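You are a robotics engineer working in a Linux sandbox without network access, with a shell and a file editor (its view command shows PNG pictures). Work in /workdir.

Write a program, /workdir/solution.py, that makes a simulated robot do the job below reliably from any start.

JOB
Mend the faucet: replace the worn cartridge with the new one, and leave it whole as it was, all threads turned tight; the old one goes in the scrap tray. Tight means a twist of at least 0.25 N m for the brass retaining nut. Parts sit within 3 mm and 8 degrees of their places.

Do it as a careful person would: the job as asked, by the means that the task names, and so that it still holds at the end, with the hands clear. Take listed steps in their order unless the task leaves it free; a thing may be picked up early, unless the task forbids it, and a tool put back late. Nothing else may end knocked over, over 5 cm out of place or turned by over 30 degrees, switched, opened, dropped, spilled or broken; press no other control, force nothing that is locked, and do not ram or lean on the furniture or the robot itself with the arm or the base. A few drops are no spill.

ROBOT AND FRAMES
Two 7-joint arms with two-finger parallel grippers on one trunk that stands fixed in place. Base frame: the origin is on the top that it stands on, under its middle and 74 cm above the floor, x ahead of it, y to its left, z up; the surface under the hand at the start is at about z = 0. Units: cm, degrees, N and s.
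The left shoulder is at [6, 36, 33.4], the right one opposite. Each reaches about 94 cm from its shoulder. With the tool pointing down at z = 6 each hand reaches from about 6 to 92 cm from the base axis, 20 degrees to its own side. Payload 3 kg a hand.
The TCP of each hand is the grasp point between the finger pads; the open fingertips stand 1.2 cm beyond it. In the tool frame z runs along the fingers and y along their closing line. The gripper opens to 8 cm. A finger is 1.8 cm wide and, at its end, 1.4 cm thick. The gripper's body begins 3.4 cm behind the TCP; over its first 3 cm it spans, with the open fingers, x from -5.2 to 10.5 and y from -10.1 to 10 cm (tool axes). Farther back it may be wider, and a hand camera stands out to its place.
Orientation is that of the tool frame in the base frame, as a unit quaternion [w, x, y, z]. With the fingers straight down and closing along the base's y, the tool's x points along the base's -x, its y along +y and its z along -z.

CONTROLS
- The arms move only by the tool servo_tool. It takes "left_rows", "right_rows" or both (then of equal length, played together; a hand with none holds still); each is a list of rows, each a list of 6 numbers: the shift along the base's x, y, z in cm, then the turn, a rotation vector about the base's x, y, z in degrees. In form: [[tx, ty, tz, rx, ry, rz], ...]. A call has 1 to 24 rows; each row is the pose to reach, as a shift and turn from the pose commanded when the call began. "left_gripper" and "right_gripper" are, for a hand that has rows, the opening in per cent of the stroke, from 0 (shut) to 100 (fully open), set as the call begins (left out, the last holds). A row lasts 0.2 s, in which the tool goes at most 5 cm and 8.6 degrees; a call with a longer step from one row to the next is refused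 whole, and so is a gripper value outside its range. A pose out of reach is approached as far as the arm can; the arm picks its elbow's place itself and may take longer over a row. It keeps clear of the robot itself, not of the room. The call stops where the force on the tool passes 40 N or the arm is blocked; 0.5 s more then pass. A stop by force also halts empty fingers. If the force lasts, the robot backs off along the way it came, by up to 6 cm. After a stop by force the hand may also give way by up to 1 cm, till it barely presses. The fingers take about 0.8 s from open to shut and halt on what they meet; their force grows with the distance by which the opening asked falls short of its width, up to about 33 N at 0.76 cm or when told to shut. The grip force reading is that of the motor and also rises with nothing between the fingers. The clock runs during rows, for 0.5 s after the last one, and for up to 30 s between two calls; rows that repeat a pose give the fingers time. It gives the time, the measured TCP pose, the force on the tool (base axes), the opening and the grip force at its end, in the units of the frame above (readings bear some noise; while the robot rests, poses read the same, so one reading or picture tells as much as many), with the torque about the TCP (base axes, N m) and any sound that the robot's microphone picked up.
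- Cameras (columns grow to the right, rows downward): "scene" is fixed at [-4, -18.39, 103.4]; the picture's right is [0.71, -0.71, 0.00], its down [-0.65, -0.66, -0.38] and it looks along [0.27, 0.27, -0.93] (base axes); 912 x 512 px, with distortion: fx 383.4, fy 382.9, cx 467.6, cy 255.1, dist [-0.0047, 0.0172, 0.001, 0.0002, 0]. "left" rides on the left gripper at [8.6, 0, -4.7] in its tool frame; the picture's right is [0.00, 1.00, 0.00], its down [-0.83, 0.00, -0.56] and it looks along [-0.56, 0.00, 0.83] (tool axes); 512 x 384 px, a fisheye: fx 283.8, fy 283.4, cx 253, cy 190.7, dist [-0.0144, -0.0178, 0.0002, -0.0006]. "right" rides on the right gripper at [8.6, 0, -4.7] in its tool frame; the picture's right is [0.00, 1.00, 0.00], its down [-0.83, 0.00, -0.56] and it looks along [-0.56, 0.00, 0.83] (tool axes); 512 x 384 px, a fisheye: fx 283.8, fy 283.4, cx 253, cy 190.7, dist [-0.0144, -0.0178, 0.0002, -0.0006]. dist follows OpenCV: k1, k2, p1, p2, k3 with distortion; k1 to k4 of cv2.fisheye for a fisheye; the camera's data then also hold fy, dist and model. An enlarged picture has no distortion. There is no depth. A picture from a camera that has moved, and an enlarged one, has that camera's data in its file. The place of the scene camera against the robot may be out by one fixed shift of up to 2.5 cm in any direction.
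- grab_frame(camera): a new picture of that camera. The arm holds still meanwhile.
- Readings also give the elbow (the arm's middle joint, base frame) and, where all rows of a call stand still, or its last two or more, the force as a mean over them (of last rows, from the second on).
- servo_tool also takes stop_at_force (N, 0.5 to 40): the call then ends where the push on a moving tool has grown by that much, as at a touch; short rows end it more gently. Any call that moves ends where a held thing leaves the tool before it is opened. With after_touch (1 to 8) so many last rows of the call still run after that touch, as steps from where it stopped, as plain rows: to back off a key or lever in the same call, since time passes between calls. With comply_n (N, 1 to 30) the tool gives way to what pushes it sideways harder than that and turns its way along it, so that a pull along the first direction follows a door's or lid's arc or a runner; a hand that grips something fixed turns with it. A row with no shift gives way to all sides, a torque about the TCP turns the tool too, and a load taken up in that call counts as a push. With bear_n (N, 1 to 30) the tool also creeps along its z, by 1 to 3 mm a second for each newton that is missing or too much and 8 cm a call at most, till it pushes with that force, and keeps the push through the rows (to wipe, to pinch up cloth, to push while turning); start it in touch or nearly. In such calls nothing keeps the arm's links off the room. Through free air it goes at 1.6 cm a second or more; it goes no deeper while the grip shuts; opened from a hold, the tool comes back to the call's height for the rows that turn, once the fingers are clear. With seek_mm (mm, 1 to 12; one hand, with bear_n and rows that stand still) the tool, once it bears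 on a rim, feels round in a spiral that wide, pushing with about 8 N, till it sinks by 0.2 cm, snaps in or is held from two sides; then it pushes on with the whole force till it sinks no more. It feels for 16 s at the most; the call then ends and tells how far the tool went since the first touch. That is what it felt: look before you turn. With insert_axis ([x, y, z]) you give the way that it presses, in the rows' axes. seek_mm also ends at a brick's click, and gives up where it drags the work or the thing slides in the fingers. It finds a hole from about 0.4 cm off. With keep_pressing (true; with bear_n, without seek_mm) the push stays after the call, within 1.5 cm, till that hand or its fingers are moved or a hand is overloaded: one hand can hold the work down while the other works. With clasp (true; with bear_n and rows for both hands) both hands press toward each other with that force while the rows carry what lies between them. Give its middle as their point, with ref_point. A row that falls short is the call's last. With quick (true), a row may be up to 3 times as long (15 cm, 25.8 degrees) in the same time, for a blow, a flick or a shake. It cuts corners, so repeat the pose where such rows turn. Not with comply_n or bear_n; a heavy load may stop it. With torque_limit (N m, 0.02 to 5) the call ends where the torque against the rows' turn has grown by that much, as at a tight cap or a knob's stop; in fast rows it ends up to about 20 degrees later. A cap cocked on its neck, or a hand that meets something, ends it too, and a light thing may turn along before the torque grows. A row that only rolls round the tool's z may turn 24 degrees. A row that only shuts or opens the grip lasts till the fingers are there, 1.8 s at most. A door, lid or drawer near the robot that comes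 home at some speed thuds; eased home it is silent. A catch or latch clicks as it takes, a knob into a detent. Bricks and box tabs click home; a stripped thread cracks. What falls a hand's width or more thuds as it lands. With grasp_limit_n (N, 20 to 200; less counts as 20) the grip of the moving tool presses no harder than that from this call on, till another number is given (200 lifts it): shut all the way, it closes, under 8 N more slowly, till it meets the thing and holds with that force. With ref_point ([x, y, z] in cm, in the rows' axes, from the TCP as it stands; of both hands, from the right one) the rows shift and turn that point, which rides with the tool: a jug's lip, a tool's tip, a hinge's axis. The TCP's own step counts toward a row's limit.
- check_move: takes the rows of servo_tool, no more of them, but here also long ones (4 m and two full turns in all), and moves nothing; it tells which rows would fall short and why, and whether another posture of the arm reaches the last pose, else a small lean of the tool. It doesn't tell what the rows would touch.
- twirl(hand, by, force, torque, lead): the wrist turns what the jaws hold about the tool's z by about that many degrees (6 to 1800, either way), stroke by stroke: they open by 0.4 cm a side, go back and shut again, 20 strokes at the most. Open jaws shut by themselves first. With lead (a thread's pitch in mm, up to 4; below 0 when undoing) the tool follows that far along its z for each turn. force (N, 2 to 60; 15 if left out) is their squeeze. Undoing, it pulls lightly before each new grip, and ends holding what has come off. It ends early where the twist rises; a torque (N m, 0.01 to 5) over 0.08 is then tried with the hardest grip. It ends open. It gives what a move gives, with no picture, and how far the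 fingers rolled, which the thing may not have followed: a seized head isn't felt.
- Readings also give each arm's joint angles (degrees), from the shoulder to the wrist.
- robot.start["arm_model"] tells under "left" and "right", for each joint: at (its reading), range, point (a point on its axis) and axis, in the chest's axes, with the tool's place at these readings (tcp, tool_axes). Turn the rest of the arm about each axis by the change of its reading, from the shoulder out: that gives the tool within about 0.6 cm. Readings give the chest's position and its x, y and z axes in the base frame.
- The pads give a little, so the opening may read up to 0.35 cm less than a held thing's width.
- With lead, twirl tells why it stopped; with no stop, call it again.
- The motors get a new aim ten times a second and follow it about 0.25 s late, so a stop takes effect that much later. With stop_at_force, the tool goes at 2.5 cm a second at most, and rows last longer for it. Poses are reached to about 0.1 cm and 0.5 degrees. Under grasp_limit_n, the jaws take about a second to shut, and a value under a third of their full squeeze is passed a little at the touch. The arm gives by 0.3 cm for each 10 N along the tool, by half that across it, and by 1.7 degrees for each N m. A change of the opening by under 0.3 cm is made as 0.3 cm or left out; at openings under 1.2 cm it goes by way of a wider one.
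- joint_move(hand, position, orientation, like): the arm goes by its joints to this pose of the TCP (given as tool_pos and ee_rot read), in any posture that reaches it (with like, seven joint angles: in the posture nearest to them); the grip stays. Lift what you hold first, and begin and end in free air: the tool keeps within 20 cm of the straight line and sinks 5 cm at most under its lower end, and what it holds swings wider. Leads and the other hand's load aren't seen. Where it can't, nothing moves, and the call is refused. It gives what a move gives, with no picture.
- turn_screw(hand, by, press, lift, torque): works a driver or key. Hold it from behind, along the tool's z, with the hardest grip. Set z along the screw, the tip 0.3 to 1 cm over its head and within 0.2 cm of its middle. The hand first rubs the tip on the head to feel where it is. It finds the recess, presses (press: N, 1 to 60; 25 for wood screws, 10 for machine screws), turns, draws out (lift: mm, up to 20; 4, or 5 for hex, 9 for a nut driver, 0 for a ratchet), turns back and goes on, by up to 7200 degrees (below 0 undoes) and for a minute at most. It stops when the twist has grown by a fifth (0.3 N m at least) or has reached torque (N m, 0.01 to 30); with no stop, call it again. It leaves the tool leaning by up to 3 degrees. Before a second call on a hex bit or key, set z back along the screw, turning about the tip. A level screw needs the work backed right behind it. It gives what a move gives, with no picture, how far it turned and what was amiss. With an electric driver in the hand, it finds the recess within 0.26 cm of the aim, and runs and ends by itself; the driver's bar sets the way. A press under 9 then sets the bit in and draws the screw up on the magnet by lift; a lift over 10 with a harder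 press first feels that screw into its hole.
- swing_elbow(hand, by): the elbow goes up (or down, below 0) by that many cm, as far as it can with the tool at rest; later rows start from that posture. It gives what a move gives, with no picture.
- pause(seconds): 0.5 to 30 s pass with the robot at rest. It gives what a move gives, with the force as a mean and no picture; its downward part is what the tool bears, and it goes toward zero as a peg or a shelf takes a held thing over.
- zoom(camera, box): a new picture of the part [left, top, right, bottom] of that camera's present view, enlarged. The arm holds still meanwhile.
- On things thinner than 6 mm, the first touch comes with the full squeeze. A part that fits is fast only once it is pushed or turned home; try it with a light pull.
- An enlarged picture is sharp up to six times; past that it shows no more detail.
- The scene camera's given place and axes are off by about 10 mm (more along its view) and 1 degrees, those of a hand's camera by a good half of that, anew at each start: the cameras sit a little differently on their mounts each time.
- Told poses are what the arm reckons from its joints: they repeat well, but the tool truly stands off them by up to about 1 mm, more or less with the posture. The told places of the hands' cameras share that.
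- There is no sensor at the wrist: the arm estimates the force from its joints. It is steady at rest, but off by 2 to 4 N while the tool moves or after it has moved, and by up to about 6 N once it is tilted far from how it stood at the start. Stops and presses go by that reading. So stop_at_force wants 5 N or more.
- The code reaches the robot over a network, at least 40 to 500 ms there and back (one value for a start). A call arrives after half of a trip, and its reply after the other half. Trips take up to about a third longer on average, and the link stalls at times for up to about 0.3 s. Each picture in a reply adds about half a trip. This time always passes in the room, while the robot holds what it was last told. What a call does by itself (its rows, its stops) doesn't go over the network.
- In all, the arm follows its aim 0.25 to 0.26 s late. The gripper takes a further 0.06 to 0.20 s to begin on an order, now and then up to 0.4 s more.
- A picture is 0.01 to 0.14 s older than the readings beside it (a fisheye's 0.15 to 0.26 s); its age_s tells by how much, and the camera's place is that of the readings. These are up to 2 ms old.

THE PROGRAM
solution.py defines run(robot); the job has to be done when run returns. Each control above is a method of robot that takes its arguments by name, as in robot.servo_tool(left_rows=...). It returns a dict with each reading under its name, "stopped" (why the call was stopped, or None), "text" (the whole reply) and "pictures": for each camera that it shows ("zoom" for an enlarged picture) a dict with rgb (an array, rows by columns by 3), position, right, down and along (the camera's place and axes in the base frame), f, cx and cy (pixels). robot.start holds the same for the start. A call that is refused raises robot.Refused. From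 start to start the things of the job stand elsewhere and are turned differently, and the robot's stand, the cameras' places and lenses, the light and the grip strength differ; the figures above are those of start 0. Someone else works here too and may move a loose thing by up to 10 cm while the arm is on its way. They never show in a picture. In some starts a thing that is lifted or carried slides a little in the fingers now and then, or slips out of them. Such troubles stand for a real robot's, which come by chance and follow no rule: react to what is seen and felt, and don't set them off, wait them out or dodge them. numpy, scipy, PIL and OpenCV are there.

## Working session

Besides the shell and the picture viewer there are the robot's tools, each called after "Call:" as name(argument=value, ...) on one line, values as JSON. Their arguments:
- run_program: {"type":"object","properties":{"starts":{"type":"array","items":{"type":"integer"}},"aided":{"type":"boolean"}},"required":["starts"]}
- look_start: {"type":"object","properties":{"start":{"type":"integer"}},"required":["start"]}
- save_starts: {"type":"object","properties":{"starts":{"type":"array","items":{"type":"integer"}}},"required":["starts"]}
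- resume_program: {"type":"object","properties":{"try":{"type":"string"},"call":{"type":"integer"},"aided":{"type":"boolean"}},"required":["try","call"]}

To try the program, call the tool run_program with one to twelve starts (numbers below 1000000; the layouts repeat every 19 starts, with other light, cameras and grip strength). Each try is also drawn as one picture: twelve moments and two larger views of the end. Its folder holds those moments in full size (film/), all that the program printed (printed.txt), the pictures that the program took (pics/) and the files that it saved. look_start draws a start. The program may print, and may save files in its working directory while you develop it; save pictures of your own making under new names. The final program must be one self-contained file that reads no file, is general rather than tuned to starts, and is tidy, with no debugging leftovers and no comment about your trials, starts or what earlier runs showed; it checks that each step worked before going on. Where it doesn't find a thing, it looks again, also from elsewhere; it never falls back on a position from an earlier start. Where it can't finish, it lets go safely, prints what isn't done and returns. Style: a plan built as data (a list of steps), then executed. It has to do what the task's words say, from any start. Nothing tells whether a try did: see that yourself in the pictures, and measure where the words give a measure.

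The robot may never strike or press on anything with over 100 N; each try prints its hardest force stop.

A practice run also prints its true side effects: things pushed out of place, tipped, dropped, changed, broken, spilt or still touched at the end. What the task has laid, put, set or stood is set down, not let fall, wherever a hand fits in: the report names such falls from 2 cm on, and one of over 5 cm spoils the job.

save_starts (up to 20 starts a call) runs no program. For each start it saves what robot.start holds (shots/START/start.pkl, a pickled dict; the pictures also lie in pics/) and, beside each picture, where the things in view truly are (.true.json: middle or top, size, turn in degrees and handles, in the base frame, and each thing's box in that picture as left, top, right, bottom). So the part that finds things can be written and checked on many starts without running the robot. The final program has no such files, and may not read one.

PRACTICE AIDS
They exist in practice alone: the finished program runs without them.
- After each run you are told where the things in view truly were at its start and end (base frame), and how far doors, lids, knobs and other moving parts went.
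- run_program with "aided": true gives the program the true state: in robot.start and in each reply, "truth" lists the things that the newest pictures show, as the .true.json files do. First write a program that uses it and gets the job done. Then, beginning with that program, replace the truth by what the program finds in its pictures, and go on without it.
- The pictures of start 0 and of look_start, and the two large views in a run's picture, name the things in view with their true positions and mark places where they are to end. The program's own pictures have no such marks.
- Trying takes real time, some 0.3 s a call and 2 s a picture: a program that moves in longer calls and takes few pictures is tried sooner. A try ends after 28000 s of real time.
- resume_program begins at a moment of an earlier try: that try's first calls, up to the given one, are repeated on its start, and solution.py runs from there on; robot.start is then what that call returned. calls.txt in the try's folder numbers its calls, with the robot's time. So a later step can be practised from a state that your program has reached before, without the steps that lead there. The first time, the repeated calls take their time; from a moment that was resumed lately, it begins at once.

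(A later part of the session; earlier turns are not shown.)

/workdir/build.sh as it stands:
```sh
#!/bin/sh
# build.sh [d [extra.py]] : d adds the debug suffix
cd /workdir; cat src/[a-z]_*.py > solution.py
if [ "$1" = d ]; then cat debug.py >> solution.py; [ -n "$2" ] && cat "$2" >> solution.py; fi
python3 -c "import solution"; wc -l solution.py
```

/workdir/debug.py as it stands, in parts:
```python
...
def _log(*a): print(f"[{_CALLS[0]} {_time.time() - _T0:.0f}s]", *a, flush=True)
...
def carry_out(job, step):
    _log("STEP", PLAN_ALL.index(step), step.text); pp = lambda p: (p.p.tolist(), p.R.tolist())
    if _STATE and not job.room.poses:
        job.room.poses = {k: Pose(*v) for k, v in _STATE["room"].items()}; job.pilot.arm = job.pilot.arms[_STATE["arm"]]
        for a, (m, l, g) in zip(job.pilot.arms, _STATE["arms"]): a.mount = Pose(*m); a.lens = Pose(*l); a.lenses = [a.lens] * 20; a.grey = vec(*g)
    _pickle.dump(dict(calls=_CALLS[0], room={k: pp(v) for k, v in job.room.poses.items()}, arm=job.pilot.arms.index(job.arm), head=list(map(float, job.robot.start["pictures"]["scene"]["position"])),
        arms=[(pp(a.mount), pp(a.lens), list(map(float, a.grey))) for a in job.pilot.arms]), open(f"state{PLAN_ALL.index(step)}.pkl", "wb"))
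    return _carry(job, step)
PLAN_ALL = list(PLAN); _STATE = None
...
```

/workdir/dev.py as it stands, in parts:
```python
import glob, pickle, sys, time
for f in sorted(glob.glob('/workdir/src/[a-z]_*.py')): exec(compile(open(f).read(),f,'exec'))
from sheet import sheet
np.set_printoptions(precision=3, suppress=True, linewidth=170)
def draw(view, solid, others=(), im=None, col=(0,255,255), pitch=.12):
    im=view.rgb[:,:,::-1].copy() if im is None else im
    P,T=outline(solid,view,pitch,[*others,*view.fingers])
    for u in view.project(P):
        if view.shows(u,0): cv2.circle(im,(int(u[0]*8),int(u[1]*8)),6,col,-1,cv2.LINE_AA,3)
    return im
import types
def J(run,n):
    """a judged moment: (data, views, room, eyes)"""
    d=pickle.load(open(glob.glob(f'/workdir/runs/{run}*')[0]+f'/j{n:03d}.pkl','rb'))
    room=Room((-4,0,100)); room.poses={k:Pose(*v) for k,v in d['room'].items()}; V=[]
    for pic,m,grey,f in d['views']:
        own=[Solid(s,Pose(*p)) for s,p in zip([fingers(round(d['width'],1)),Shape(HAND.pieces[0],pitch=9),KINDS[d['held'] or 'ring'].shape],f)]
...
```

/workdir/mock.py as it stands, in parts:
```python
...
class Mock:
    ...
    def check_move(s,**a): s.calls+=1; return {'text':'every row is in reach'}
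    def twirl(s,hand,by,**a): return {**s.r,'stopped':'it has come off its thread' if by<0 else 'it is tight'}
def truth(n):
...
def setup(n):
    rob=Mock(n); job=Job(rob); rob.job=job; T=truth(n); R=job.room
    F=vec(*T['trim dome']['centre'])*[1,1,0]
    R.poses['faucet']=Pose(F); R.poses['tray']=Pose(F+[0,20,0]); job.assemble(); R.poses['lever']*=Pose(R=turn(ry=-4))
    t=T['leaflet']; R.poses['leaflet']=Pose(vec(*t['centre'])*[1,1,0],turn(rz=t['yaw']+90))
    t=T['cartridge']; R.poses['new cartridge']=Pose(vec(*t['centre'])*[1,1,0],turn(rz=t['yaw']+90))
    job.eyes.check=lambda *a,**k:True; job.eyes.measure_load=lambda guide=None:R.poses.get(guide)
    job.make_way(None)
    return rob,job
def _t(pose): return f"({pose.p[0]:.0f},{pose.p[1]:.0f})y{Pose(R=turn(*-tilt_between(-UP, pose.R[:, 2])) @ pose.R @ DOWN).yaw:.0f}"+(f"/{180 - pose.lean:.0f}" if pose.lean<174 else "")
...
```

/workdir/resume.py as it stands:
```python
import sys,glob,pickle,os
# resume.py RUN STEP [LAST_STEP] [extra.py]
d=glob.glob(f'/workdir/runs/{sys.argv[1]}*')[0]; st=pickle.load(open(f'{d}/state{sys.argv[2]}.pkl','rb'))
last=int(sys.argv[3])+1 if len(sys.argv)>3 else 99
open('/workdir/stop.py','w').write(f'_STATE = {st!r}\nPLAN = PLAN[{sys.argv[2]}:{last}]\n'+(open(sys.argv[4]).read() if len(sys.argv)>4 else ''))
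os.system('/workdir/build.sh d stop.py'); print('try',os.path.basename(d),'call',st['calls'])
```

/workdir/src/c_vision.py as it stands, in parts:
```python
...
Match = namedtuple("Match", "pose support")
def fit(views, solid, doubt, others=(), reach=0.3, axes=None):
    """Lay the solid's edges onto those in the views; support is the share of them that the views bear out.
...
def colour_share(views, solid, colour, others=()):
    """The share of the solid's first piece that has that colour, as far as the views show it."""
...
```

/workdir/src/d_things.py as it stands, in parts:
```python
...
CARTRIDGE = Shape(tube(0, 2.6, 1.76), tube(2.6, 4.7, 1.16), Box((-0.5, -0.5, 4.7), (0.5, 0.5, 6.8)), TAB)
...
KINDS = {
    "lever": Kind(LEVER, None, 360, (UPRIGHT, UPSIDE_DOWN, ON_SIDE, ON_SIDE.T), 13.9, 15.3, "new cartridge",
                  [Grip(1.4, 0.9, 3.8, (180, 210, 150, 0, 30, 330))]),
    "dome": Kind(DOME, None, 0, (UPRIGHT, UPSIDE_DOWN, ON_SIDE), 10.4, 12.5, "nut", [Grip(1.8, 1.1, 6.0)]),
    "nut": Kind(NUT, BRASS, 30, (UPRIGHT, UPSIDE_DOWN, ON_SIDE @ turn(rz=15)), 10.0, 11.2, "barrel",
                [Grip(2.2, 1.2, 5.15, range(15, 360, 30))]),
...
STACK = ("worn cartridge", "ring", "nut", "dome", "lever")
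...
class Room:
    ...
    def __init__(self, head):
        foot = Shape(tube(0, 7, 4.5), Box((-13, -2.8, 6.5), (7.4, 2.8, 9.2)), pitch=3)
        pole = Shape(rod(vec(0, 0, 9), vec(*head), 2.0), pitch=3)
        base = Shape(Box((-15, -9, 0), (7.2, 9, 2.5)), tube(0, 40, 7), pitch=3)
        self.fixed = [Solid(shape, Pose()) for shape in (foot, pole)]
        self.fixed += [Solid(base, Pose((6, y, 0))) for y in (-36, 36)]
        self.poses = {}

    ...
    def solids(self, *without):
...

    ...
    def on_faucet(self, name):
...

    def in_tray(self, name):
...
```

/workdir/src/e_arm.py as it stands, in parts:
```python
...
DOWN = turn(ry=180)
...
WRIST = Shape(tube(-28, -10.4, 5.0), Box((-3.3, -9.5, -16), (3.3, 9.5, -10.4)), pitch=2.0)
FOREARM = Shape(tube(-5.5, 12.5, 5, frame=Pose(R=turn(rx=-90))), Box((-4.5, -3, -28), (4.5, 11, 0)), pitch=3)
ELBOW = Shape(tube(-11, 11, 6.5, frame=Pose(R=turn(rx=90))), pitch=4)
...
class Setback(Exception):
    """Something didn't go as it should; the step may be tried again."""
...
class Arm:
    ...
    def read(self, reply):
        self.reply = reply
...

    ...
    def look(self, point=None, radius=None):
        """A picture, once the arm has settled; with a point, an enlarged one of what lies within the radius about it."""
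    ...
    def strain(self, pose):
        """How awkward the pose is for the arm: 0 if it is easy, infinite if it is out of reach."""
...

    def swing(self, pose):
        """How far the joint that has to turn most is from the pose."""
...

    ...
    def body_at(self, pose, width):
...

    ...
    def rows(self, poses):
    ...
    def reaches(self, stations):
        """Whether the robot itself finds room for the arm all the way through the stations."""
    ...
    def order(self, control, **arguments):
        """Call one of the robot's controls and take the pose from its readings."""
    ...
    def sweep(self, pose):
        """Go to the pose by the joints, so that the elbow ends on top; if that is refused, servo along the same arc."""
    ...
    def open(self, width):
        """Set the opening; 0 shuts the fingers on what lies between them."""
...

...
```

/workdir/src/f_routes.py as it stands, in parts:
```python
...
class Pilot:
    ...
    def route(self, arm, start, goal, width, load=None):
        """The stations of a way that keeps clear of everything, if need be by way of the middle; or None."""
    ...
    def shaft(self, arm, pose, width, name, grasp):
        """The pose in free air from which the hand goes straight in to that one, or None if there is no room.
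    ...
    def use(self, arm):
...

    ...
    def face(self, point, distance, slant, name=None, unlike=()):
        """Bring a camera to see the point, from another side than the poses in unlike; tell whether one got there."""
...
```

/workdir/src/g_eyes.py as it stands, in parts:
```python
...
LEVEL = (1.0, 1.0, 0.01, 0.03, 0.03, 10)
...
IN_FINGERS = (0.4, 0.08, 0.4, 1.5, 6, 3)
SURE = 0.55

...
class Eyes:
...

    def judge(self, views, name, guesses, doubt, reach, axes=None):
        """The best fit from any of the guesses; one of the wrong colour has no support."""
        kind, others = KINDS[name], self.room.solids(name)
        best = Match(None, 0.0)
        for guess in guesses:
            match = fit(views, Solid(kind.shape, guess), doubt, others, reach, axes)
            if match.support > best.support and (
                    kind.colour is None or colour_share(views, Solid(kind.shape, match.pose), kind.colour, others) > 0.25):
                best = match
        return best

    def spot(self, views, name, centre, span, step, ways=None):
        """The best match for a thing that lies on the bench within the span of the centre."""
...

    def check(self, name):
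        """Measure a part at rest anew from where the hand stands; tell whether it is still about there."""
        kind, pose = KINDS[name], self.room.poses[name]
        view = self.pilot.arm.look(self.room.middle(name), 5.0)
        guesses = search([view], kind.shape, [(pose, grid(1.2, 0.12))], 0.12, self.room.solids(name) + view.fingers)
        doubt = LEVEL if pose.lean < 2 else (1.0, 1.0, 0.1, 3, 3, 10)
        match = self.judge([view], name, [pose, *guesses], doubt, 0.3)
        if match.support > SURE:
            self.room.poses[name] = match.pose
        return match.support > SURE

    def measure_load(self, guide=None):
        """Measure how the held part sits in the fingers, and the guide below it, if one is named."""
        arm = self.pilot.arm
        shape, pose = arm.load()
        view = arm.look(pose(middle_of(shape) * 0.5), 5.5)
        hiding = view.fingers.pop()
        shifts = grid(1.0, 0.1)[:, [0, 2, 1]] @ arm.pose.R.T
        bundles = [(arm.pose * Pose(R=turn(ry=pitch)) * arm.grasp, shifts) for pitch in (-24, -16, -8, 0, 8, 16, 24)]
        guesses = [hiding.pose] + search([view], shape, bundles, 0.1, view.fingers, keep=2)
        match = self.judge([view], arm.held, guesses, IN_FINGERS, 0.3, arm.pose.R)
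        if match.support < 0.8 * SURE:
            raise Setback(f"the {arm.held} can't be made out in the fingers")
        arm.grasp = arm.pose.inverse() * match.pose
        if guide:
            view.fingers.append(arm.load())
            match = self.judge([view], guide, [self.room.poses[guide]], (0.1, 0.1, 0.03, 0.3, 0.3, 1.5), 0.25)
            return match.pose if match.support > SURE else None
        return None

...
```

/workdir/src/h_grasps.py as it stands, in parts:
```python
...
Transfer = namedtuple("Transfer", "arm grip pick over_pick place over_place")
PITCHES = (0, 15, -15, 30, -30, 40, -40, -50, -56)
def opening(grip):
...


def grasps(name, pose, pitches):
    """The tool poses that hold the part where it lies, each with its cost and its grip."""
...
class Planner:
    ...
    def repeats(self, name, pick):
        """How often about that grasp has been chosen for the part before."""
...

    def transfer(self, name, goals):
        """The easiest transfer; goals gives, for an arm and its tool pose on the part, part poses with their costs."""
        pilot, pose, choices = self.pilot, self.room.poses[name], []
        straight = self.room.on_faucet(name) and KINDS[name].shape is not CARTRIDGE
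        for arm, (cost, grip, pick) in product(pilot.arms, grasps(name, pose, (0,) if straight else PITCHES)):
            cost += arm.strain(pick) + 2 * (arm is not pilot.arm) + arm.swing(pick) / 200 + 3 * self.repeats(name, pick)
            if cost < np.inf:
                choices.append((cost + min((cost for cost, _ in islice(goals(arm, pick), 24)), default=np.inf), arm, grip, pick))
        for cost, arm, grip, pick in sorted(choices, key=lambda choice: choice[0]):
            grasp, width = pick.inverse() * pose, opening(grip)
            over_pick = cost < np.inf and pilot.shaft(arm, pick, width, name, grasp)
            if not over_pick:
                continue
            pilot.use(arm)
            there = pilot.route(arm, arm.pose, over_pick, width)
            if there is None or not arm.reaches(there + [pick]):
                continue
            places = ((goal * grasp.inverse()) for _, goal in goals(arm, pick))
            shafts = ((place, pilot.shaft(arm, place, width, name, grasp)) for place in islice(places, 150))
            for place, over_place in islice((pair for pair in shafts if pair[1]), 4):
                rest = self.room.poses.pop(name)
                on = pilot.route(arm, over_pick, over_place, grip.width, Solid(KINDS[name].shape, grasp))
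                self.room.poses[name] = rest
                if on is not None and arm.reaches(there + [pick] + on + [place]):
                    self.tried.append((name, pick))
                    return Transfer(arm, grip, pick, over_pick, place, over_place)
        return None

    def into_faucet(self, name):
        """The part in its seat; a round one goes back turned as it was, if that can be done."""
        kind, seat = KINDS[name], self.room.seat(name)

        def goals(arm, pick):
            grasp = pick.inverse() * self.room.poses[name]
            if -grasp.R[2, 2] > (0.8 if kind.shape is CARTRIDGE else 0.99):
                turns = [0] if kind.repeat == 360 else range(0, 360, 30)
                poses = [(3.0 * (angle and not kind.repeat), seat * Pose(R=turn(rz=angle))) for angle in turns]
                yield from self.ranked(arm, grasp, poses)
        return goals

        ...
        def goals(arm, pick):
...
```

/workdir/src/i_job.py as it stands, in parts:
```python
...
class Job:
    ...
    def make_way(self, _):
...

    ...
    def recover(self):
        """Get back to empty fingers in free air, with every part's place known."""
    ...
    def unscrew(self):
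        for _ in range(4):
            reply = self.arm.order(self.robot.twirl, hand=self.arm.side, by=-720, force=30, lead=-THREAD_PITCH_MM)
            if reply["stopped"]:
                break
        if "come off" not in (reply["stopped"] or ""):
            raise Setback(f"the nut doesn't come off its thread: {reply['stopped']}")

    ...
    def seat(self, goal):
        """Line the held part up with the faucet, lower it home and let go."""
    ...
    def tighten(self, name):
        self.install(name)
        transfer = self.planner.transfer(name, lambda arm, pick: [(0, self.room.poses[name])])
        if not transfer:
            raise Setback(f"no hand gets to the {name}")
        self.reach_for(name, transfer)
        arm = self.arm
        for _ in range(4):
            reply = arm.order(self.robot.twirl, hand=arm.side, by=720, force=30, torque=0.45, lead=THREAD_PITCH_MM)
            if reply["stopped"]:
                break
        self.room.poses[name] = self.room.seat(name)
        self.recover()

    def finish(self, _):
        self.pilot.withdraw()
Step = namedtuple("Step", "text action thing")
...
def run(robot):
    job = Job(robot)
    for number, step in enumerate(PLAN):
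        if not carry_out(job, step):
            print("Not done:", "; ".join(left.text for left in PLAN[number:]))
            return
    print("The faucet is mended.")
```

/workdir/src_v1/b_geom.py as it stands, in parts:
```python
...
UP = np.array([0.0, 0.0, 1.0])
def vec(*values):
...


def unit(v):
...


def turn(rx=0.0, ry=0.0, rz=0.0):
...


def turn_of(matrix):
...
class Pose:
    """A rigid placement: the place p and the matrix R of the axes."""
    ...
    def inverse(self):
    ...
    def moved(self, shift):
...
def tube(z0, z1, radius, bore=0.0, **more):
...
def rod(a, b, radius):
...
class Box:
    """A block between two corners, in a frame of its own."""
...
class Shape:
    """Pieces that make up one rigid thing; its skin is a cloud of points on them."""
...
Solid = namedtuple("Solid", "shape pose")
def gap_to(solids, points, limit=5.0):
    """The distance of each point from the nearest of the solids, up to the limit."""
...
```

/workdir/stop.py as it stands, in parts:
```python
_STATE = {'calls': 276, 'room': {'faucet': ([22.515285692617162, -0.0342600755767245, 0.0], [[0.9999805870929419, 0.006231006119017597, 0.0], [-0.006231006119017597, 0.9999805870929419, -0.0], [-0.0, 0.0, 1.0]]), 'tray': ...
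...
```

View /workdir/v/a.png

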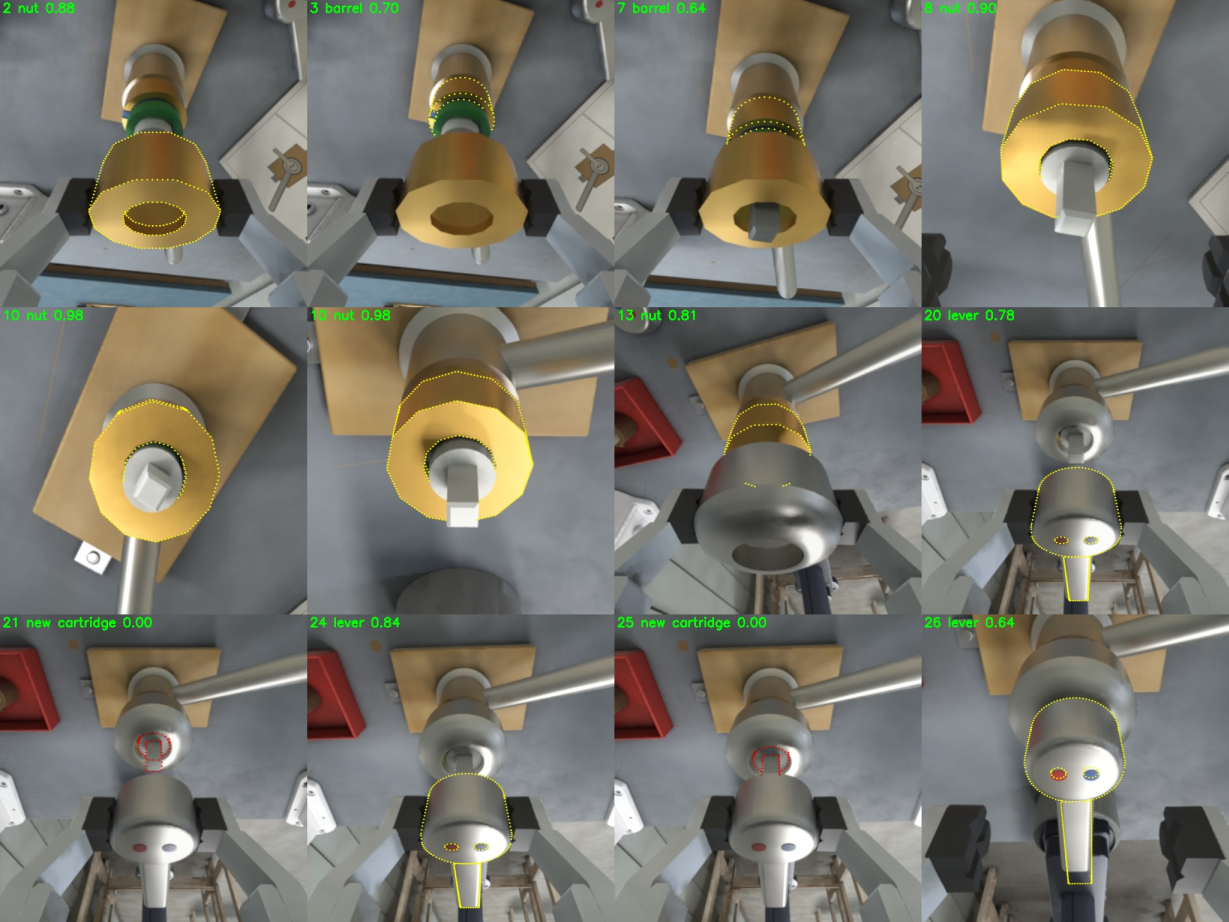

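```bash
cd /workdir
cat > t1.py <<'E'
from mock import *
from mock import _t
import sys
n=int(sys.argv[1]); name=sys.argv[2]
rob,job=setup(n); P=job.pilot; R=job.room
print({k:(p.p.round(1),round(p.yaw)) for k,p in R.poses.items() if k in('faucet','leaflet','new cartridge')}, rob.start['pictures']['scene']['position'])
for k in STACK[::-1]:
    if k==name: break
    R.poses.pop(k)
names=['foot','pole','baseR','baseL','walls']+[k for k in R.poses if k!=name]
for arm in P.arms:
    for cost,grip,pick in grasps(name,R.poses[name],(0,)):
        if arm.strain(pick)==np.inf: print(arm.side,_t(pick),'unreach'); continue
        out=[]
        for rise in (0,4,8):
            pts=arm.body_at(pick.moved(rise*UP),opening(grip))
            if pts is None: out.append('none'); continue
            g=[(gap_to([s],pts,2.5).min(),k) for s,k in zip(R.solids(name)+[P.neighbour[arm]],names+['other'])]
            out.append('%.1f %s'%min(g))
        print(arm.side,_t(pick),'strain %.1f'%arm.strain(pick),out, P.shaft(arm,pick,opening(grip),name,pick.inverse()*R.poses[name]) is not None)
E
python3 t1.py 8 lever; python3 t1.py 6 ring | head -60
cat > x3.py <<'E'
def _probe(job,_):
    arm=job.arm; r=job.robot; h=arm.side
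    arm.open(0); p0=arm.pose
    def rep(tag,rr): 
        P=arm.measured; print(tag,'yaw %.1f'%turn_of(P.R@p0.R.T)[2],'Tz',rr[h+'_wrist_torque'][2],'w',rr[h+'_width'],'g',rr[h+'_grasp_force'],rr.get('stopped'),rr.get('heard'))
    rep('rest',arm.order(r.pause,seconds=1))
    for k in range(8):
        rep('undo',arm.order(r.servo_tool,**{h+'_rows':[[0,0,0,0,0,0.6]]*3}))
    for k in range(4):
        rep('undo',arm.order(r.servo_tool,**{h+'_rows':[[0,0,0,0,0,4]]*3}))
    for k in range(4):
        rep('redo',arm.order(r.servo_tool,**{h+'_rows':[[0,0,0,0,0,-4]]*3}))
    for k in range(14):
        rep('redo',arm.order(r.servo_tool,**{h+'_rows':[[0,0,0,0,0,-2]]*3}))
PLAN=[Step('probe',_probe,None)]; PLAN_ALL=PLAN; _STATE['calls']=324
E
python3 resume.py 030 13 13 x3.py
```

```text
{'faucet': (array([22.5, 10. ,  0. ]), 0), 'leaflet': (array([48.6, 28.9,  0. ]), 13), 'new cartridge': (array([ 13.1, -18.1,   0. ]), 30)} [  0.86 -15.73 103.46]
right (22,10)y180 strain 0.0 ['0.8 dome', '0.7 pole', '0.5 pole'] False
right (22,10)y-150 strain 0.0 ['0.8 dome', '0.7 pole', '0.5 pole'] False
right (22,10)y150 strain 0.0 ['0.8 dome', '0.7 pole', '0.5 pole'] False
right (22,10)y0 strain 0.5 ['0.8 dome', '0.7 pole', '0.5 pole'] False
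right (22,10)y30 strain 0.0 ['0.8 dome', '0.7 pole', '0.5 pole'] False
right (22,10)y-30 strain 2.0 ['0.8 dome', '0.7 pole', '0.5 pole'] False
left (22,10)y180 unreach
left (22,10)y-150 unreach
left (22,10)y150 unreach
left (22,10)y0 unreach
left (22,10)y30 unreach
left (22,10)y-30 unreach
{'faucet': (array([22.5, 10. ,  0. ]), 0), 'leaflet': (array([46.7, 14.4,  0. ]), -15), 'new cartridge': (array([ 12.6, -16.7,   0. ]), 94)} [-26.47  23.36 135.23]
right (22,10)y0 strain 0.1 ['0.5 barrel', '2.1 worn cartridge', '2.5 barrel'] True
right (22,10)y15 strain 0.0 ['0.5 barrel', '2.0 worn cartridge', '2.5 barrel'] True
right (22,10)y30 strain 0.0 ['0.5 barrel', '1.9 worn cartridge', '2.5 barrel'] True
right (22,10)y45 strain 0.0 ['0.5 barrel', '1.9 worn cartridge', '2.5 barrel'] True
right (22,10)y60 strain 0.0 ['0.5 barrel', '1.9 worn cartridge', '2.5 barrel'] True
right (22,10)y75 strain 0.0 ['0.5 barrel', '2.0 worn cartridge', '2.5 barrel'] True
right (22,10)y90 strain 0.0 ['0.5 barrel', '2.1 worn cartridge', '2.5 barrel'] True
right (22,10)y105 strain 0.0 ['0.5 barrel', '2.0 worn cartridge', '2.5 barrel'] True
right (22,10)y120 strain 0.0 ['0.5 barrel', '1.9 worn cartridge', '2.5 barrel'] True
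right (22,10)y135 strain 0.0 ['0.5 barrel', '1.9 worn cartridge', '2.5 barrel'] True
right (22,10)y150 strain 0.0 ['0.5 barrel', '1.9 worn cartridge', '2.5 barrel'] True
right (22,10)y165 strain 0.0 ['0.5 barrel', '2.0 worn cartridge', '2.5 barrel'] True
right (22,10)y180 strain 0.0 ['0.5 barrel', '2.1 worn cartridge', '2.5 barrel'] True
right (22,10)y-165 strain 0.0 ['0.5 barrel', '2.0 worn cartridge', '2.5 barrel'] True
right (22,10)y-150 strain 0.0 ['0.5 barrel', '1.9 worn cartridge', '2.5 barrel'] True
right (22,10)y-135 strain 0.0 ['0.5 barrel', '1.9 worn cartridge', '2.5 barrel'] True
right (22,10)y-120 strain 0.7 ['0.5 barrel', '1.9 worn cartridge', '2.5 barrel'] True
right (22,10)y-105 strain 1.4 ['0.5 barrel', '2.0 worn cartridge', '2.5 barrel'] True
right (22,10)y-90 strain 2.1 ['0.5 barrel', '2.1 worn cartridge', '2.5 barrel'] True
right (22,10)y-75 unreach
right (22,10)y-60 unreach
right (22,10)y-45 unreach
right (22,10)y-30 strain 1.6 ['0.5 barrel', '1.9 worn cartridge', '2.5 barrel'] True
right (22,10)y-15 strain 0.9 ['0.5 barrel', '2.0 worn cartridge', '2.5 barrel'] True
left (22,10)y0 unreach
left (22,10)y15 unreach
left (22,10)y30 unreach
left (22,10)y45 unreach
left (22,10)y60 unreach
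left (22,10)y75 unreach
left (22,10)y90 unreach
left (22,10)y105 unreach
left (22,10)y120 unreach
left (22,10)y135 unreach
left (22,10)y150 unreach
left (22,10)y165 unreach
left (22,10)y180 unreach
left (22,10)y-165 unreach
left (22,10)y-150 unreach
left (22,10)y-135 unreach
left (22,10)y-120 unreach
left (22,10)y-105 unreach
left (22,10)y-90 unreach
left (22,10)y-75 unreach
left (22,10)y-60 unreach
left (22,10)y-45 unreach
left (22,10)y-30 unreach
left (22,10)y-15 unreach
1579 solution.py
try 030_start3 call 313
```

Call:
resume_program(try="030_start3", call=323, aided=true)

```text
start 3: the program ran to its end; ended at 686 s after 35 calls; force stops 0; side effects: faucet nut is still touched; picture: runs/031_start3/film.png
truly, at the start (base frame, cm): cartridge middle [18.7, -14.3, 3.4], turned -109.0 degrees; faucet lever middle [19.2, 0.0, 14.8], turned -90.0 degrees; trim dome middle [22.5, 0.0, 11.9], turned -90.0 degrees; scrap tray top [22.5, 20.0, 0.4], turned -90.0 degrees; leaflet middle [50.2, 6.5, 13.3], turned -102.0 degrees
truly, at the end (base frame, cm): cartridge middle [22.4, 0.0, 11.9], turned -88.0 degrees; faucet lever middle [35.3, 7.5, 1.1], turned 44.0 degrees; brass retaining nut middle [22.5, 0.0, 11.2], turned -120.0 degrees; trim dome middle [33.1, 17.4, 1.6], turned -45.0 degrees; worn cartridge middle [22.3, 19.8, 3.8], turned -93.0 degrees; scrap tray top [22.5, 20.0, 0.4], turned -90.0 degrees; scrap tray middle [22.5, 20.0, 1.5], turned -90.0 degrees; leaflet middle [50.2, 6.5, 13.3], turned -102.0 degrees
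[327 322s] STEP 0 probe
[328 325s]    servo_tool left p=[22.46, 0.07, 12.22] F=[-1.2, -3.4, 0.3] Tz=0.55 w=5.24   
rest yaw 0.9 Tz 0.54 w 5.24 g 30.7 None None
undo yaw 1.1 Tz 0.24 w 5.22 g 31.6 None None
undo yaw 1.6 Tz 0.26 w 5.21 g 31.0 None None
undo yaw 2.3 Tz 0.57 w 5.19 g 31.0 None None
undo yaw 2.9 Tz 0.42 w 5.18 g 30.4 None None
undo yaw 3.3 Tz 0.39 w 5.17 g 29.3 None None
undo yaw 4.0 Tz 0.38 w 5.15 g 29.2 None None
undo yaw 4.7 Tz 0.54 w 5.14 g 28.4 None None
undo yaw 5.0 Tz 0.54 w 5.12 g 28.6 None None
undo yaw 7.4 Tz -0.72 w 5.17 g 29.3 None None
undo yaw 11.6 Tz -0.62 w 5.25 g 31.8 None None
undo yaw 15.9 Tz -0.27 w 5.32 g 32.3 None None
undo yaw 19.9 Tz -0.35 w 5.35 g 31.8 None None
redo yaw 17.3 Tz 0.22 w 5.33 g 32.0 None None
redo yaw 12.9 Tz 0.05 w 5.26 g 32.8 None None
redo yaw 9.1 Tz 0.07 w 5.19 g 30.0 None None
redo yaw 5.8 Tz 0.37 w 5.12 g 28.3 None None
redo yaw 4.7 Tz 1.07 w 5.14 g 28.6 None None
redo yaw 2.9 Tz 1.05 w 5.18 g 29.5 None None
redo yaw 0.4 Tz 0.74 w 5.24 g 31.8 None None
redo yaw -1.8 Tz 0.69 w 5.28 g 31.7 None None
redo yaw -3.9 Tz 0.47 w 5.31 g 31.8 None None
redo yaw -6.2 Tz 0.7 w 5.33 g 32.2 None None
redo yaw -7.8 Tz 0.54 w 5.35 g 32.2 None None
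redo yaw -10.0 Tz 0.57 w 5.36 g 32.3 None None
redo yaw -12.1 Tz 0.41 w 5.38 g 31.4 None None
redo yaw -14.2 Tz 0.26 w 5.38 g 31.8 None None
redo yaw -16.6 Tz 0.12 w 5.36 g 32.0 None None
redo yaw -18.4 Tz 0.08 w 5.33 g 32.0 None None
redo yaw -20.6 Tz 0.28 w 5.32 g 32.5 None None
redo yaw -23.2 Tz 0.05 w 5.29 g 32.3 None None
The faucet is mended.
[359 436s] end
```

```bash
cd /workdir
python3 - <<'E'
p='src/h_grasps.py'; s=open(p).read()
a=s.index("    def transfer(self, name, goals):"); b=s.index("    def into_faucet(self, name):")
s=s[:a]+'''    def transfer(self, name, goals):
        """The easiest transfer; goals gives, for an arm and its tool pose on the part, part poses with their costs."""
        pilot, pose, choices, shafts = self.pilot, self.room.poses[name], [], {}

        def shaft(arm, place, width, grasp):
            key = (arm, width, *place.p.round(), *(place.R * 8).round().ravel())
            if key not in shafts or shafts[key]:
                shafts[key] = pilot.shaft(arm, place, width, name, grasp)
            return shafts[key]

        straight = self.room.on_faucet(name) and KINDS[name].shape is not CARTRIDGE
        for arm, (cost, grip, pick) in product(pilot.arms, grasps(name, pose, (0,) if straight else PITCHES)):
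            cost += arm.strain(pick) + 2 * (arm is not pilot.arm) + arm.swing(pick) / 200 + 3 * self.repeats(name, pick)
            if cost < np.inf:
                cost += min((cost for cost, _ in islice(goals(arm, pick), 24)), default=np.inf)
                choices.append((cost, arm, grip, pick))
        for cost, arm, grip, pick in sorted(choices, key=lambda choice: choice[0]):
            grasp, width = pick.inverse() * pose, opening(grip)
            over_pick = cost < np.inf and pilot.shaft(arm, pick, width, name, grasp)
            if not over_pick:
                continue
            places = (goal * grasp.inverse() for _, goal in goals(arm, pick))
            ends = ((place, shaft(arm, place, width, grasp)) for place in islice(places, 900))
            there = None
            for place, over_place in islice((pair for pair in ends if pair[1]), 0, 12, 2):
                if there is None:
                    pilot.use(arm)
                    there = pilot.route(arm, arm.pose, over_pick, width)
                    if there is None or not arm.reaches(there + [pick]):
                        break
                rest = self.room.poses.pop(name)
                on = pilot.route(arm, over_pick, over_place, grip.width, Solid(KINDS[name].shape, grasp))
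                self.room.poses[name] = rest
                if on is not None and arm.reaches(there + [pick] + on + [place]):
                    self.tried.append((name, pick))
                    return Transfer(arm, grip, pick, over_pick, place, over_place)
        return None

'''+s[b:]
s=s.replace("0, 12, 2):","6):")
open(p,'w').write(s)
p='src/d_things.py'; s=open(p).read()
s=s.replace("pole = Shape(rod(vec(0, 0, 9), vec(*head), 2.0), pitch=3)","pole = Shape(rod(9 * UP, 9 * UP + 38 * unit(head - 9 * UP), 2.0), pitch=3)")
open(p,'w').write(s)
p='src/i_job.py'; s=open(p).read()
s=s.replace("force=30","force=60")
open(p,'w').write(s)
E
python3 mock.py 6 & python3 mock.py 8; wait
cat > x3.py <<'E'
def _probe(job,_):
    r=job.robot; head=vec(*r.start["pictures"]["scene"]["position"]); arm=job.pilot.arms[0]
    print(head)
    for z in (20,35,50):
        on=9*UP+(head-9*UP)*(z+10-9)/(head[2]-9)
        for d in (16,12,8,4,0):
            P=Pose((on[0]+d,on[1],z),turn(rz=180)@DOWN)
            print(z,d,r.check_move(**arm.rows([Pose((35,-5,z),P.R),P]))["text"][:200])
    for y in (10,20,30):
      for z in (14,22,30):
        P=Pose((22.5,y,z),turn(rz=90)@DOWN)
        try:
            arm.sweep(Pose((30,0,32),P.R)); arm.sweep(P.moved((32-z)*UP)); 
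            if y>10 or z>14: arm.sweep(P)
            print(y,z,arm.angles,arm.reply['right_elbow'])
        except Setback as e: print(y,z,e)
PLAN=[PLAN[0],Step('probe',_probe,None)]; PLAN_ALL=PLAN
E
./build.sh d x3.py
```

```text
L 8 | lev R (33,15)y0 | dom R (33,8)y-165 | nut R (13,20)y150 | rin R (18,-5)y45 | wor 8s R (22,10)y0/15>(22,30)y0/15 | new L (13,-18)y-150/30>(22,10)y180/30 | rin R (22,10)y135 | nut R (22,10)y-165 | nut R (22,10)y-135 L 6 | lev R (10,20)y135 | dom R (16,-2)y15 | nut R (33,25)y-0 | rin 8s R (33,-15)y75 | wor 48s R (22,10)y90/15>(22,30)y90/15 | new L (13,-17)y4/15>(22,10)y-90/15 | rin R (22,10)y30 | nut R (22,10)y45 | nut R (22,10)y15 1589 solution.pyTraceback (most recent call last):
  File "/workdir/mock.py", line 53, in <module>
    if not carry_out(job,step): print('  FAILED',step.text); break
           ~~~~~~~~~^^^^^^^^^^
  File "/workdir/src/i_job.py", line 284, in carry_out
    step.action(job, step.thing)
    ~~~~~~~~~~~^^^^^^^^^^^^^^^^^
  File "/workdir/src/i_job.py", line 251, in tighten
    self.recover()
    ~~~~~~~~~~~~^^
  File "/workdir/src/i_job.py", line 88, in recover
    self.eyes.locate(name, self.lost[name])
    ~~~~~~~~~~~~~~~~^^^^^^^^^^^^^^^^^^^^^^^
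  File "/workdir/src/g_eyes.py", line 110, in locate
    if self.inspect(name, axis + (KINDS[name].seat + 2) * UP):
       ~~~~~~~~~~~~^^^^^^^^^^^^^^^^^^^^^^^^^^^^^^^^^^^^^^^^^^
  File "/workdir/src/g_eyes.py", line 90, in inspect
    views = self.views_of(point, np.linalg.norm(kind.shape.skin - middle_of(kind.shape), axis=1).max() + 2.5, name)
  File "/workdir/src/g_eyes.py", line 84, in views_of
    views.append(self.pilot.arm.look(point, radius))
                 ~~~~~~~~~~~~~~~~~~~^^^^^^^^^^^^^^^
  File "/workdir/src/e_arm.py", line 92, in look
    picture = self.robot.zoom(camera=self.side, box=box)["pictures"]["zoom"]
              ^^^^^^^^^^^^^^^
AttributeError: 'Mock' object has no attribute 'zoom'
Traceback (most recent call last):
  File "/workdir/mock.py", line 53, in <module>
    if not carry_out(job,step): print('  FAILED',step.text); break
           ~~~~~~~~~^^^^^^^^^^
  File "/workdir/src/i_job.py", line 284, in carry_out
    step.action(job, step.thing)
    ~~~~~~~~~~~^^^^^^^^^^^^^^^^^
  File "/workdir/src/i_job.py", line 251, in tighten
    self.recover()
    ~~~~~~~~~~~~^^
  File "/workdir/src/i_job.py", line 88, in recover
    self.eyes.locate(name, self.lost[name])
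    ~~~~~~~~~~~~~~~~^^^^^^^^^^^^^^^^^^^^^^^
  File "/workdir/src/g_eyes.py", line 110, in locate
    if self.inspect(name, axis + (KINDS[name].seat + 2) * UP):
       ~~~~~~~~~~~~^^^^^^^^^^^^^^^^^^^^^^^^^^^^^^^^^^^^^^^^^^
  File "/workdir/src/g_eyes.py", line 90, in inspect
    views = self.views_of(point, np.linalg.norm(kind.shape.skin - middle_of(kind.shape), axis=1).max() + 2.5, name)
  File "/workdir/src/g_eyes.py", line 84, in views_of
    views.append(self.pilot.arm.look(point, radius))
                 ~~~~~~~~~~~~~~~~~~~^^^^^^^^^^^^^^^
  File "/workdir/src/e_arm.py", line 92, in look
    picture = self.robot.zoom(camera=self.side, box=box)["pictures"]["zoom"]
              ^^^^^^^^^^^^^^^
AttributeError: 'Mock' object has no attribute 'zoom'
```

Call:
run_program(starts=[8], aided=true)

```text
start 8: the program ran to its end; ended at 81 s after 45 calls; force stops 0; side effects: none; picture: runs/032_start8/film.png
truly, at the start (base frame, cm): cartridge middle [13.1, -18.1, 3.4], turned -60.0 degrees; faucet lever middle [19.2, 10.0, 14.8], turned -90.0 degrees; trim dome middle [22.5, 10.0, 11.9], turned -90.0 degrees; scrap tray top [22.5, 30.0, 0.4], turned -90.0 degrees; leaflet middle [48.6, 28.9, 13.3], turned -77.0 degrees
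truly, at the end (base frame, cm): faucet lever middle [19.2, 10.0, 14.8], turned -90.0 degrees; trim dome middle [22.5, 10.0, 11.9], turned -90.0 degrees; scrap tray top [22.5, 30.0, 0.4], turned -90.0 degrees; leaflet middle [48.6, 28.9, 13.3], turned -77.0 degrees; scrap tray middle [22.5, 30.0, 1.5], turned -90.0 degrees
[0 0s] STEP 0 make way
[4 12s] STEP 1 probe
[  0.86 -15.73 103.46]
20 16 every row is in reach
20 12 every row is in reach
20 8 every row is in reach
20 4 every row is in reach
[9 15s]     check: right hand would fall short: row 2 (row 2: the arm would meet the robot's body; short by 2.2 cm and 0.0 degrees; no clear posture reaches the last pose from here)
20 0 right hand would fall short: row 2 (row 2: the arm would meet the robot's body; short by 2.2 cm and 0.0 degrees; no clear posture reaches the last pose from here)
35 16 every row is in reach
35 12 every row is in reach
35 8 every row is in reach
35 4 every row is in reach
35 0 every row is in reach
50 16 every row is in reach
50 12 every row is in reach
50 8 every row is in reach
50 4 every row is in reach
50 0 every row is in reach
10 14 [ 68.4  -9.3   1.9 131.    0.4  58.4 -20.1] [6.9, -33.1, 65.9]
10 22 [ 67.1  -0.8   3.1 137.7   0.1  43.3 -19.9] [8.62, -28.6, 65.08]
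10 30 [ 68.1  -7.8   2.  132.6   0.4  55.4 -20.2] [7.2, -32.3, 65.79]
20 14 [ 73.8  21.6  -0.2 120.1   0.2  38.5 -16.6] [11.39, -17.5, 59.81]
20 22 [ 70.   13.6   3.6 118.1  -1.1  48.4 -15.8] [10.81, -21.31, 62.18]
20 30 [ 71.8   7.9   1.8 113.3  -0.2  58.9 -16.4] [9.69, -23.99, 63.61]
[38 70s]     REFUSED joint_move [22.5 30.  32. ] it found no way there; nothing moved
[39 85s]    servo_tool right p=[26.07, 23.25, 33.52] F=[-1.8, 0.7, 2.1] Tz=-0.07 w=8.0   ['right hand out of reach, approached as far as the arm can: row 13 (row 13: the arm would meet the other arm; short by 2.0 cm and 0.0 degrees)']
30 14 the right arm fell short: out of reach
[41 89s]     REFUSED joint_move [22.5 30.  32. ] it found no way there; nothing moved
[42 100s]    servo_tool right p=[26.19, 23.12, 33.55] F=[0.5, 0.6, 1.0] Tz=0.15 w=8.0   ['right hand out of reach, approached as far as the arm can: row 13 (row 13: the arm would meet the other arm; short by 2.1 cm and 0.0 degrees)']
30 22 the right arm fell short: out of reach
[44 105s]     REFUSED joint_move [22.5 30.  32. ] it found no way there; nothing moved
[45 117s]    servo_tool right p=[26.16, 23.13, 33.55] F=[0.3, 0.3, 2.6] Tz=0.08 w=8.0   ['right hand out of reach, approached as far as the arm can: row 13 (row 13: the arm would meet the other arm; short by 2.3 cm and 0.0 degrees)']
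30 30 the right arm fell short: out of reach
The faucet is mended.
[45 117s] end
```

```bash
cd /workdir
python3 - <<'E'
p='src/d_things.py'; s=open(p).read()
s=s.replace("pole = Shape(rod(9 * UP, 9 * UP + 38 * unit(head - 9 * UP), 2.0), pitch=3)","pole = Shape(rod(9 * UP, vec(*head), 2.0), pitch=3)")
open(p,'w').write(s)
p='src/e_arm.py'; s=open(p).read()
s=s.replace("FOREARM = Shape(tube(-5.5, 12.5, 5, frame=Pose(R=turn(rx=-90))), Box((-4.5, -3, -28), (4.5, 11, 0)), pitch=3)",
"""FOREARM = Shape(tube(-5.5, 12.5, 5, frame=Pose(R=turn(rx=-90))), Box((-4, 3, -11), (4, 11.5, 0)),
                Box((-4, -3, -18), (4, 9.5, -11)), tube(-30, -18, 6), pitch=3)""")
open(p,'w').write(s)
p='src/i_job.py'; s=open(p).read()
s=s.replace('''        self.room.poses[name] = self.room.seat(name)
        self.recover()

    def finish''','''        self.recover()
        if "rose to the torque" not in (reply["stopped"] or ""):
            raise Setback(f"the {name} didn't come tight: {reply['stopped']}")
        if self.room.poses[name].p[2] > KINDS[name].seat + 0.25:
            raise Setback(f"the {name} is tight, but not down")

    def finish''')
s=s.replace('''        for _ in range(4):
            if self.room.in_tray(name):
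                return
''','''        for _ in range(4):
            self.eyes.find_tray()
            if self.room.in_tray(name):
                return
''')
s=s.replace('''            print("Not done:", "; ".join(left.text for left in PLAN[number:]))
            return''','''            job.lost.clear()
            carry_out(job, PLAN[-1])
            print("Not done:", "; ".join(left.text for left in PLAN[number:]))
            return''')
open(p,'w').write(s)
p='src/g_eyes.py'; s=open(p).read()
s=s.replace('''    def check(self, name):''','''    def find_tray(self):
        """See whether the tray still stands where it did, and follow it if not."""
        pose = self.room.poses["tray"]
        if self.pilot.face(pose(2 * UP), 26, 25, "tray"):
            views = [self.pilot.arm.look()]
            match = self.judge(views, "tray", [pose], LEVEL, 0.6)
            if match.support < SURE:
                match = self.spot(views, "tray", pose.p, 14, 0.5)
            if match.support > SURE:
                self.room.poses["tray"] = match.pose

    def check(self, name):''')
s=s.replace('''    def judge(self, views, name, guesses, doubt, reach, axes=None):
        """The best fit from any of the guesses; one of the wrong colour has no support."""
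        kind, others = KINDS[name], self.room.solids(name)
        best = Match(None, 0.0)
        for guess in guesses:
            match = fit(views, Solid(kind.shape, guess), doubt, others, reach, axes)
            if match.support > best.support and (
                    kind.colour is None or colour_share(views, Solid(kind.shape, match.pose), kind.colour, others) > 0.25):
                best = match
        return best
''','''    def judge(self, views, name, guesses, doubt, reach, axes=None):
        """The best fit from any of the guesses; where the thing may be elsewhere, its colour has to agree too."""
        shape, others = KINDS[name].shape, self.room.solids(name)
        colour = None if doubt is FIXED else KINDS[name].colour
        best = Match(None, 0.0)
        for guess in guesses:
            match = fit(views, Solid(shape, guess), doubt, others, reach, axes)
            if match.support > best.support:
                if colour is None or colour_share(views, Solid(shape, match.pose), colour, others) > 0.25:
                    best = match
        return best
''')
s=s.replace("(0.1, 0.1, 0.03, 0.3, 0.3, 1.5), 0.25)","FIXED, 0.25)")
s=s.replace("SURE = 0.55","FIXED = (0.1, 0.1, 0.03, 0.3, 0.3, 1.5)\nSURE = 0.55")
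open(p,'w').write(s)
p='mock.py'; s=open(p).read()
s=s.replace("    job.make_way(None)","    job.eyes.find_tray=lambda:None; job.eyes.locate=lambda name,last:R.poses.update({name:R.seat(name)})\n    job.make_way(None)")
s=s.replace("'it is tight'","'rose to the torque'")
open(p,'w').write(s)
p='debug.py'; s=open(p).read()
s=s.replace('_log("STEP", PLAN_ALL.index(step), step.text)','_log("STEP", PLAN_ALL.index(step), step.text)')
open(p,'w').write(s)
E
python3 mock.py 6 & python3 mock.py 8; wait; ./build.sh d
```

```text
L 8 | lev R (33,15)y0 | dom R (33,8)y-165 | nut R (33,22)y150 | rin R (18,-5)y45 | wor R (22,10)y0/15>(22,30)y0/15 | new L (13,-18)y-150/30>(22,10)y180/30 | rin R (22,10)y135 | nut R (22,10)y-165 | nut R (22,10)y-135 | dom R (22,10)y15 | lev R (22,10)y180 calls 222
L 6 | lev R (13,-2)y135 | dom R (13,20)y105 | nut R (20,-5)y15 | rin R (33,25)y-15 | wor 22s R (22,10)y0/15>(22,30)y0/15 | new L (13,-17)y4/15>(22,10)y-90/15 | rin R (22,10)y60 | nut R (22,10)y105 | nut R (22,10)y75 | dom R (22,10)y75 | lev R (22,10)y180 calls 229
1592 solution.py
```

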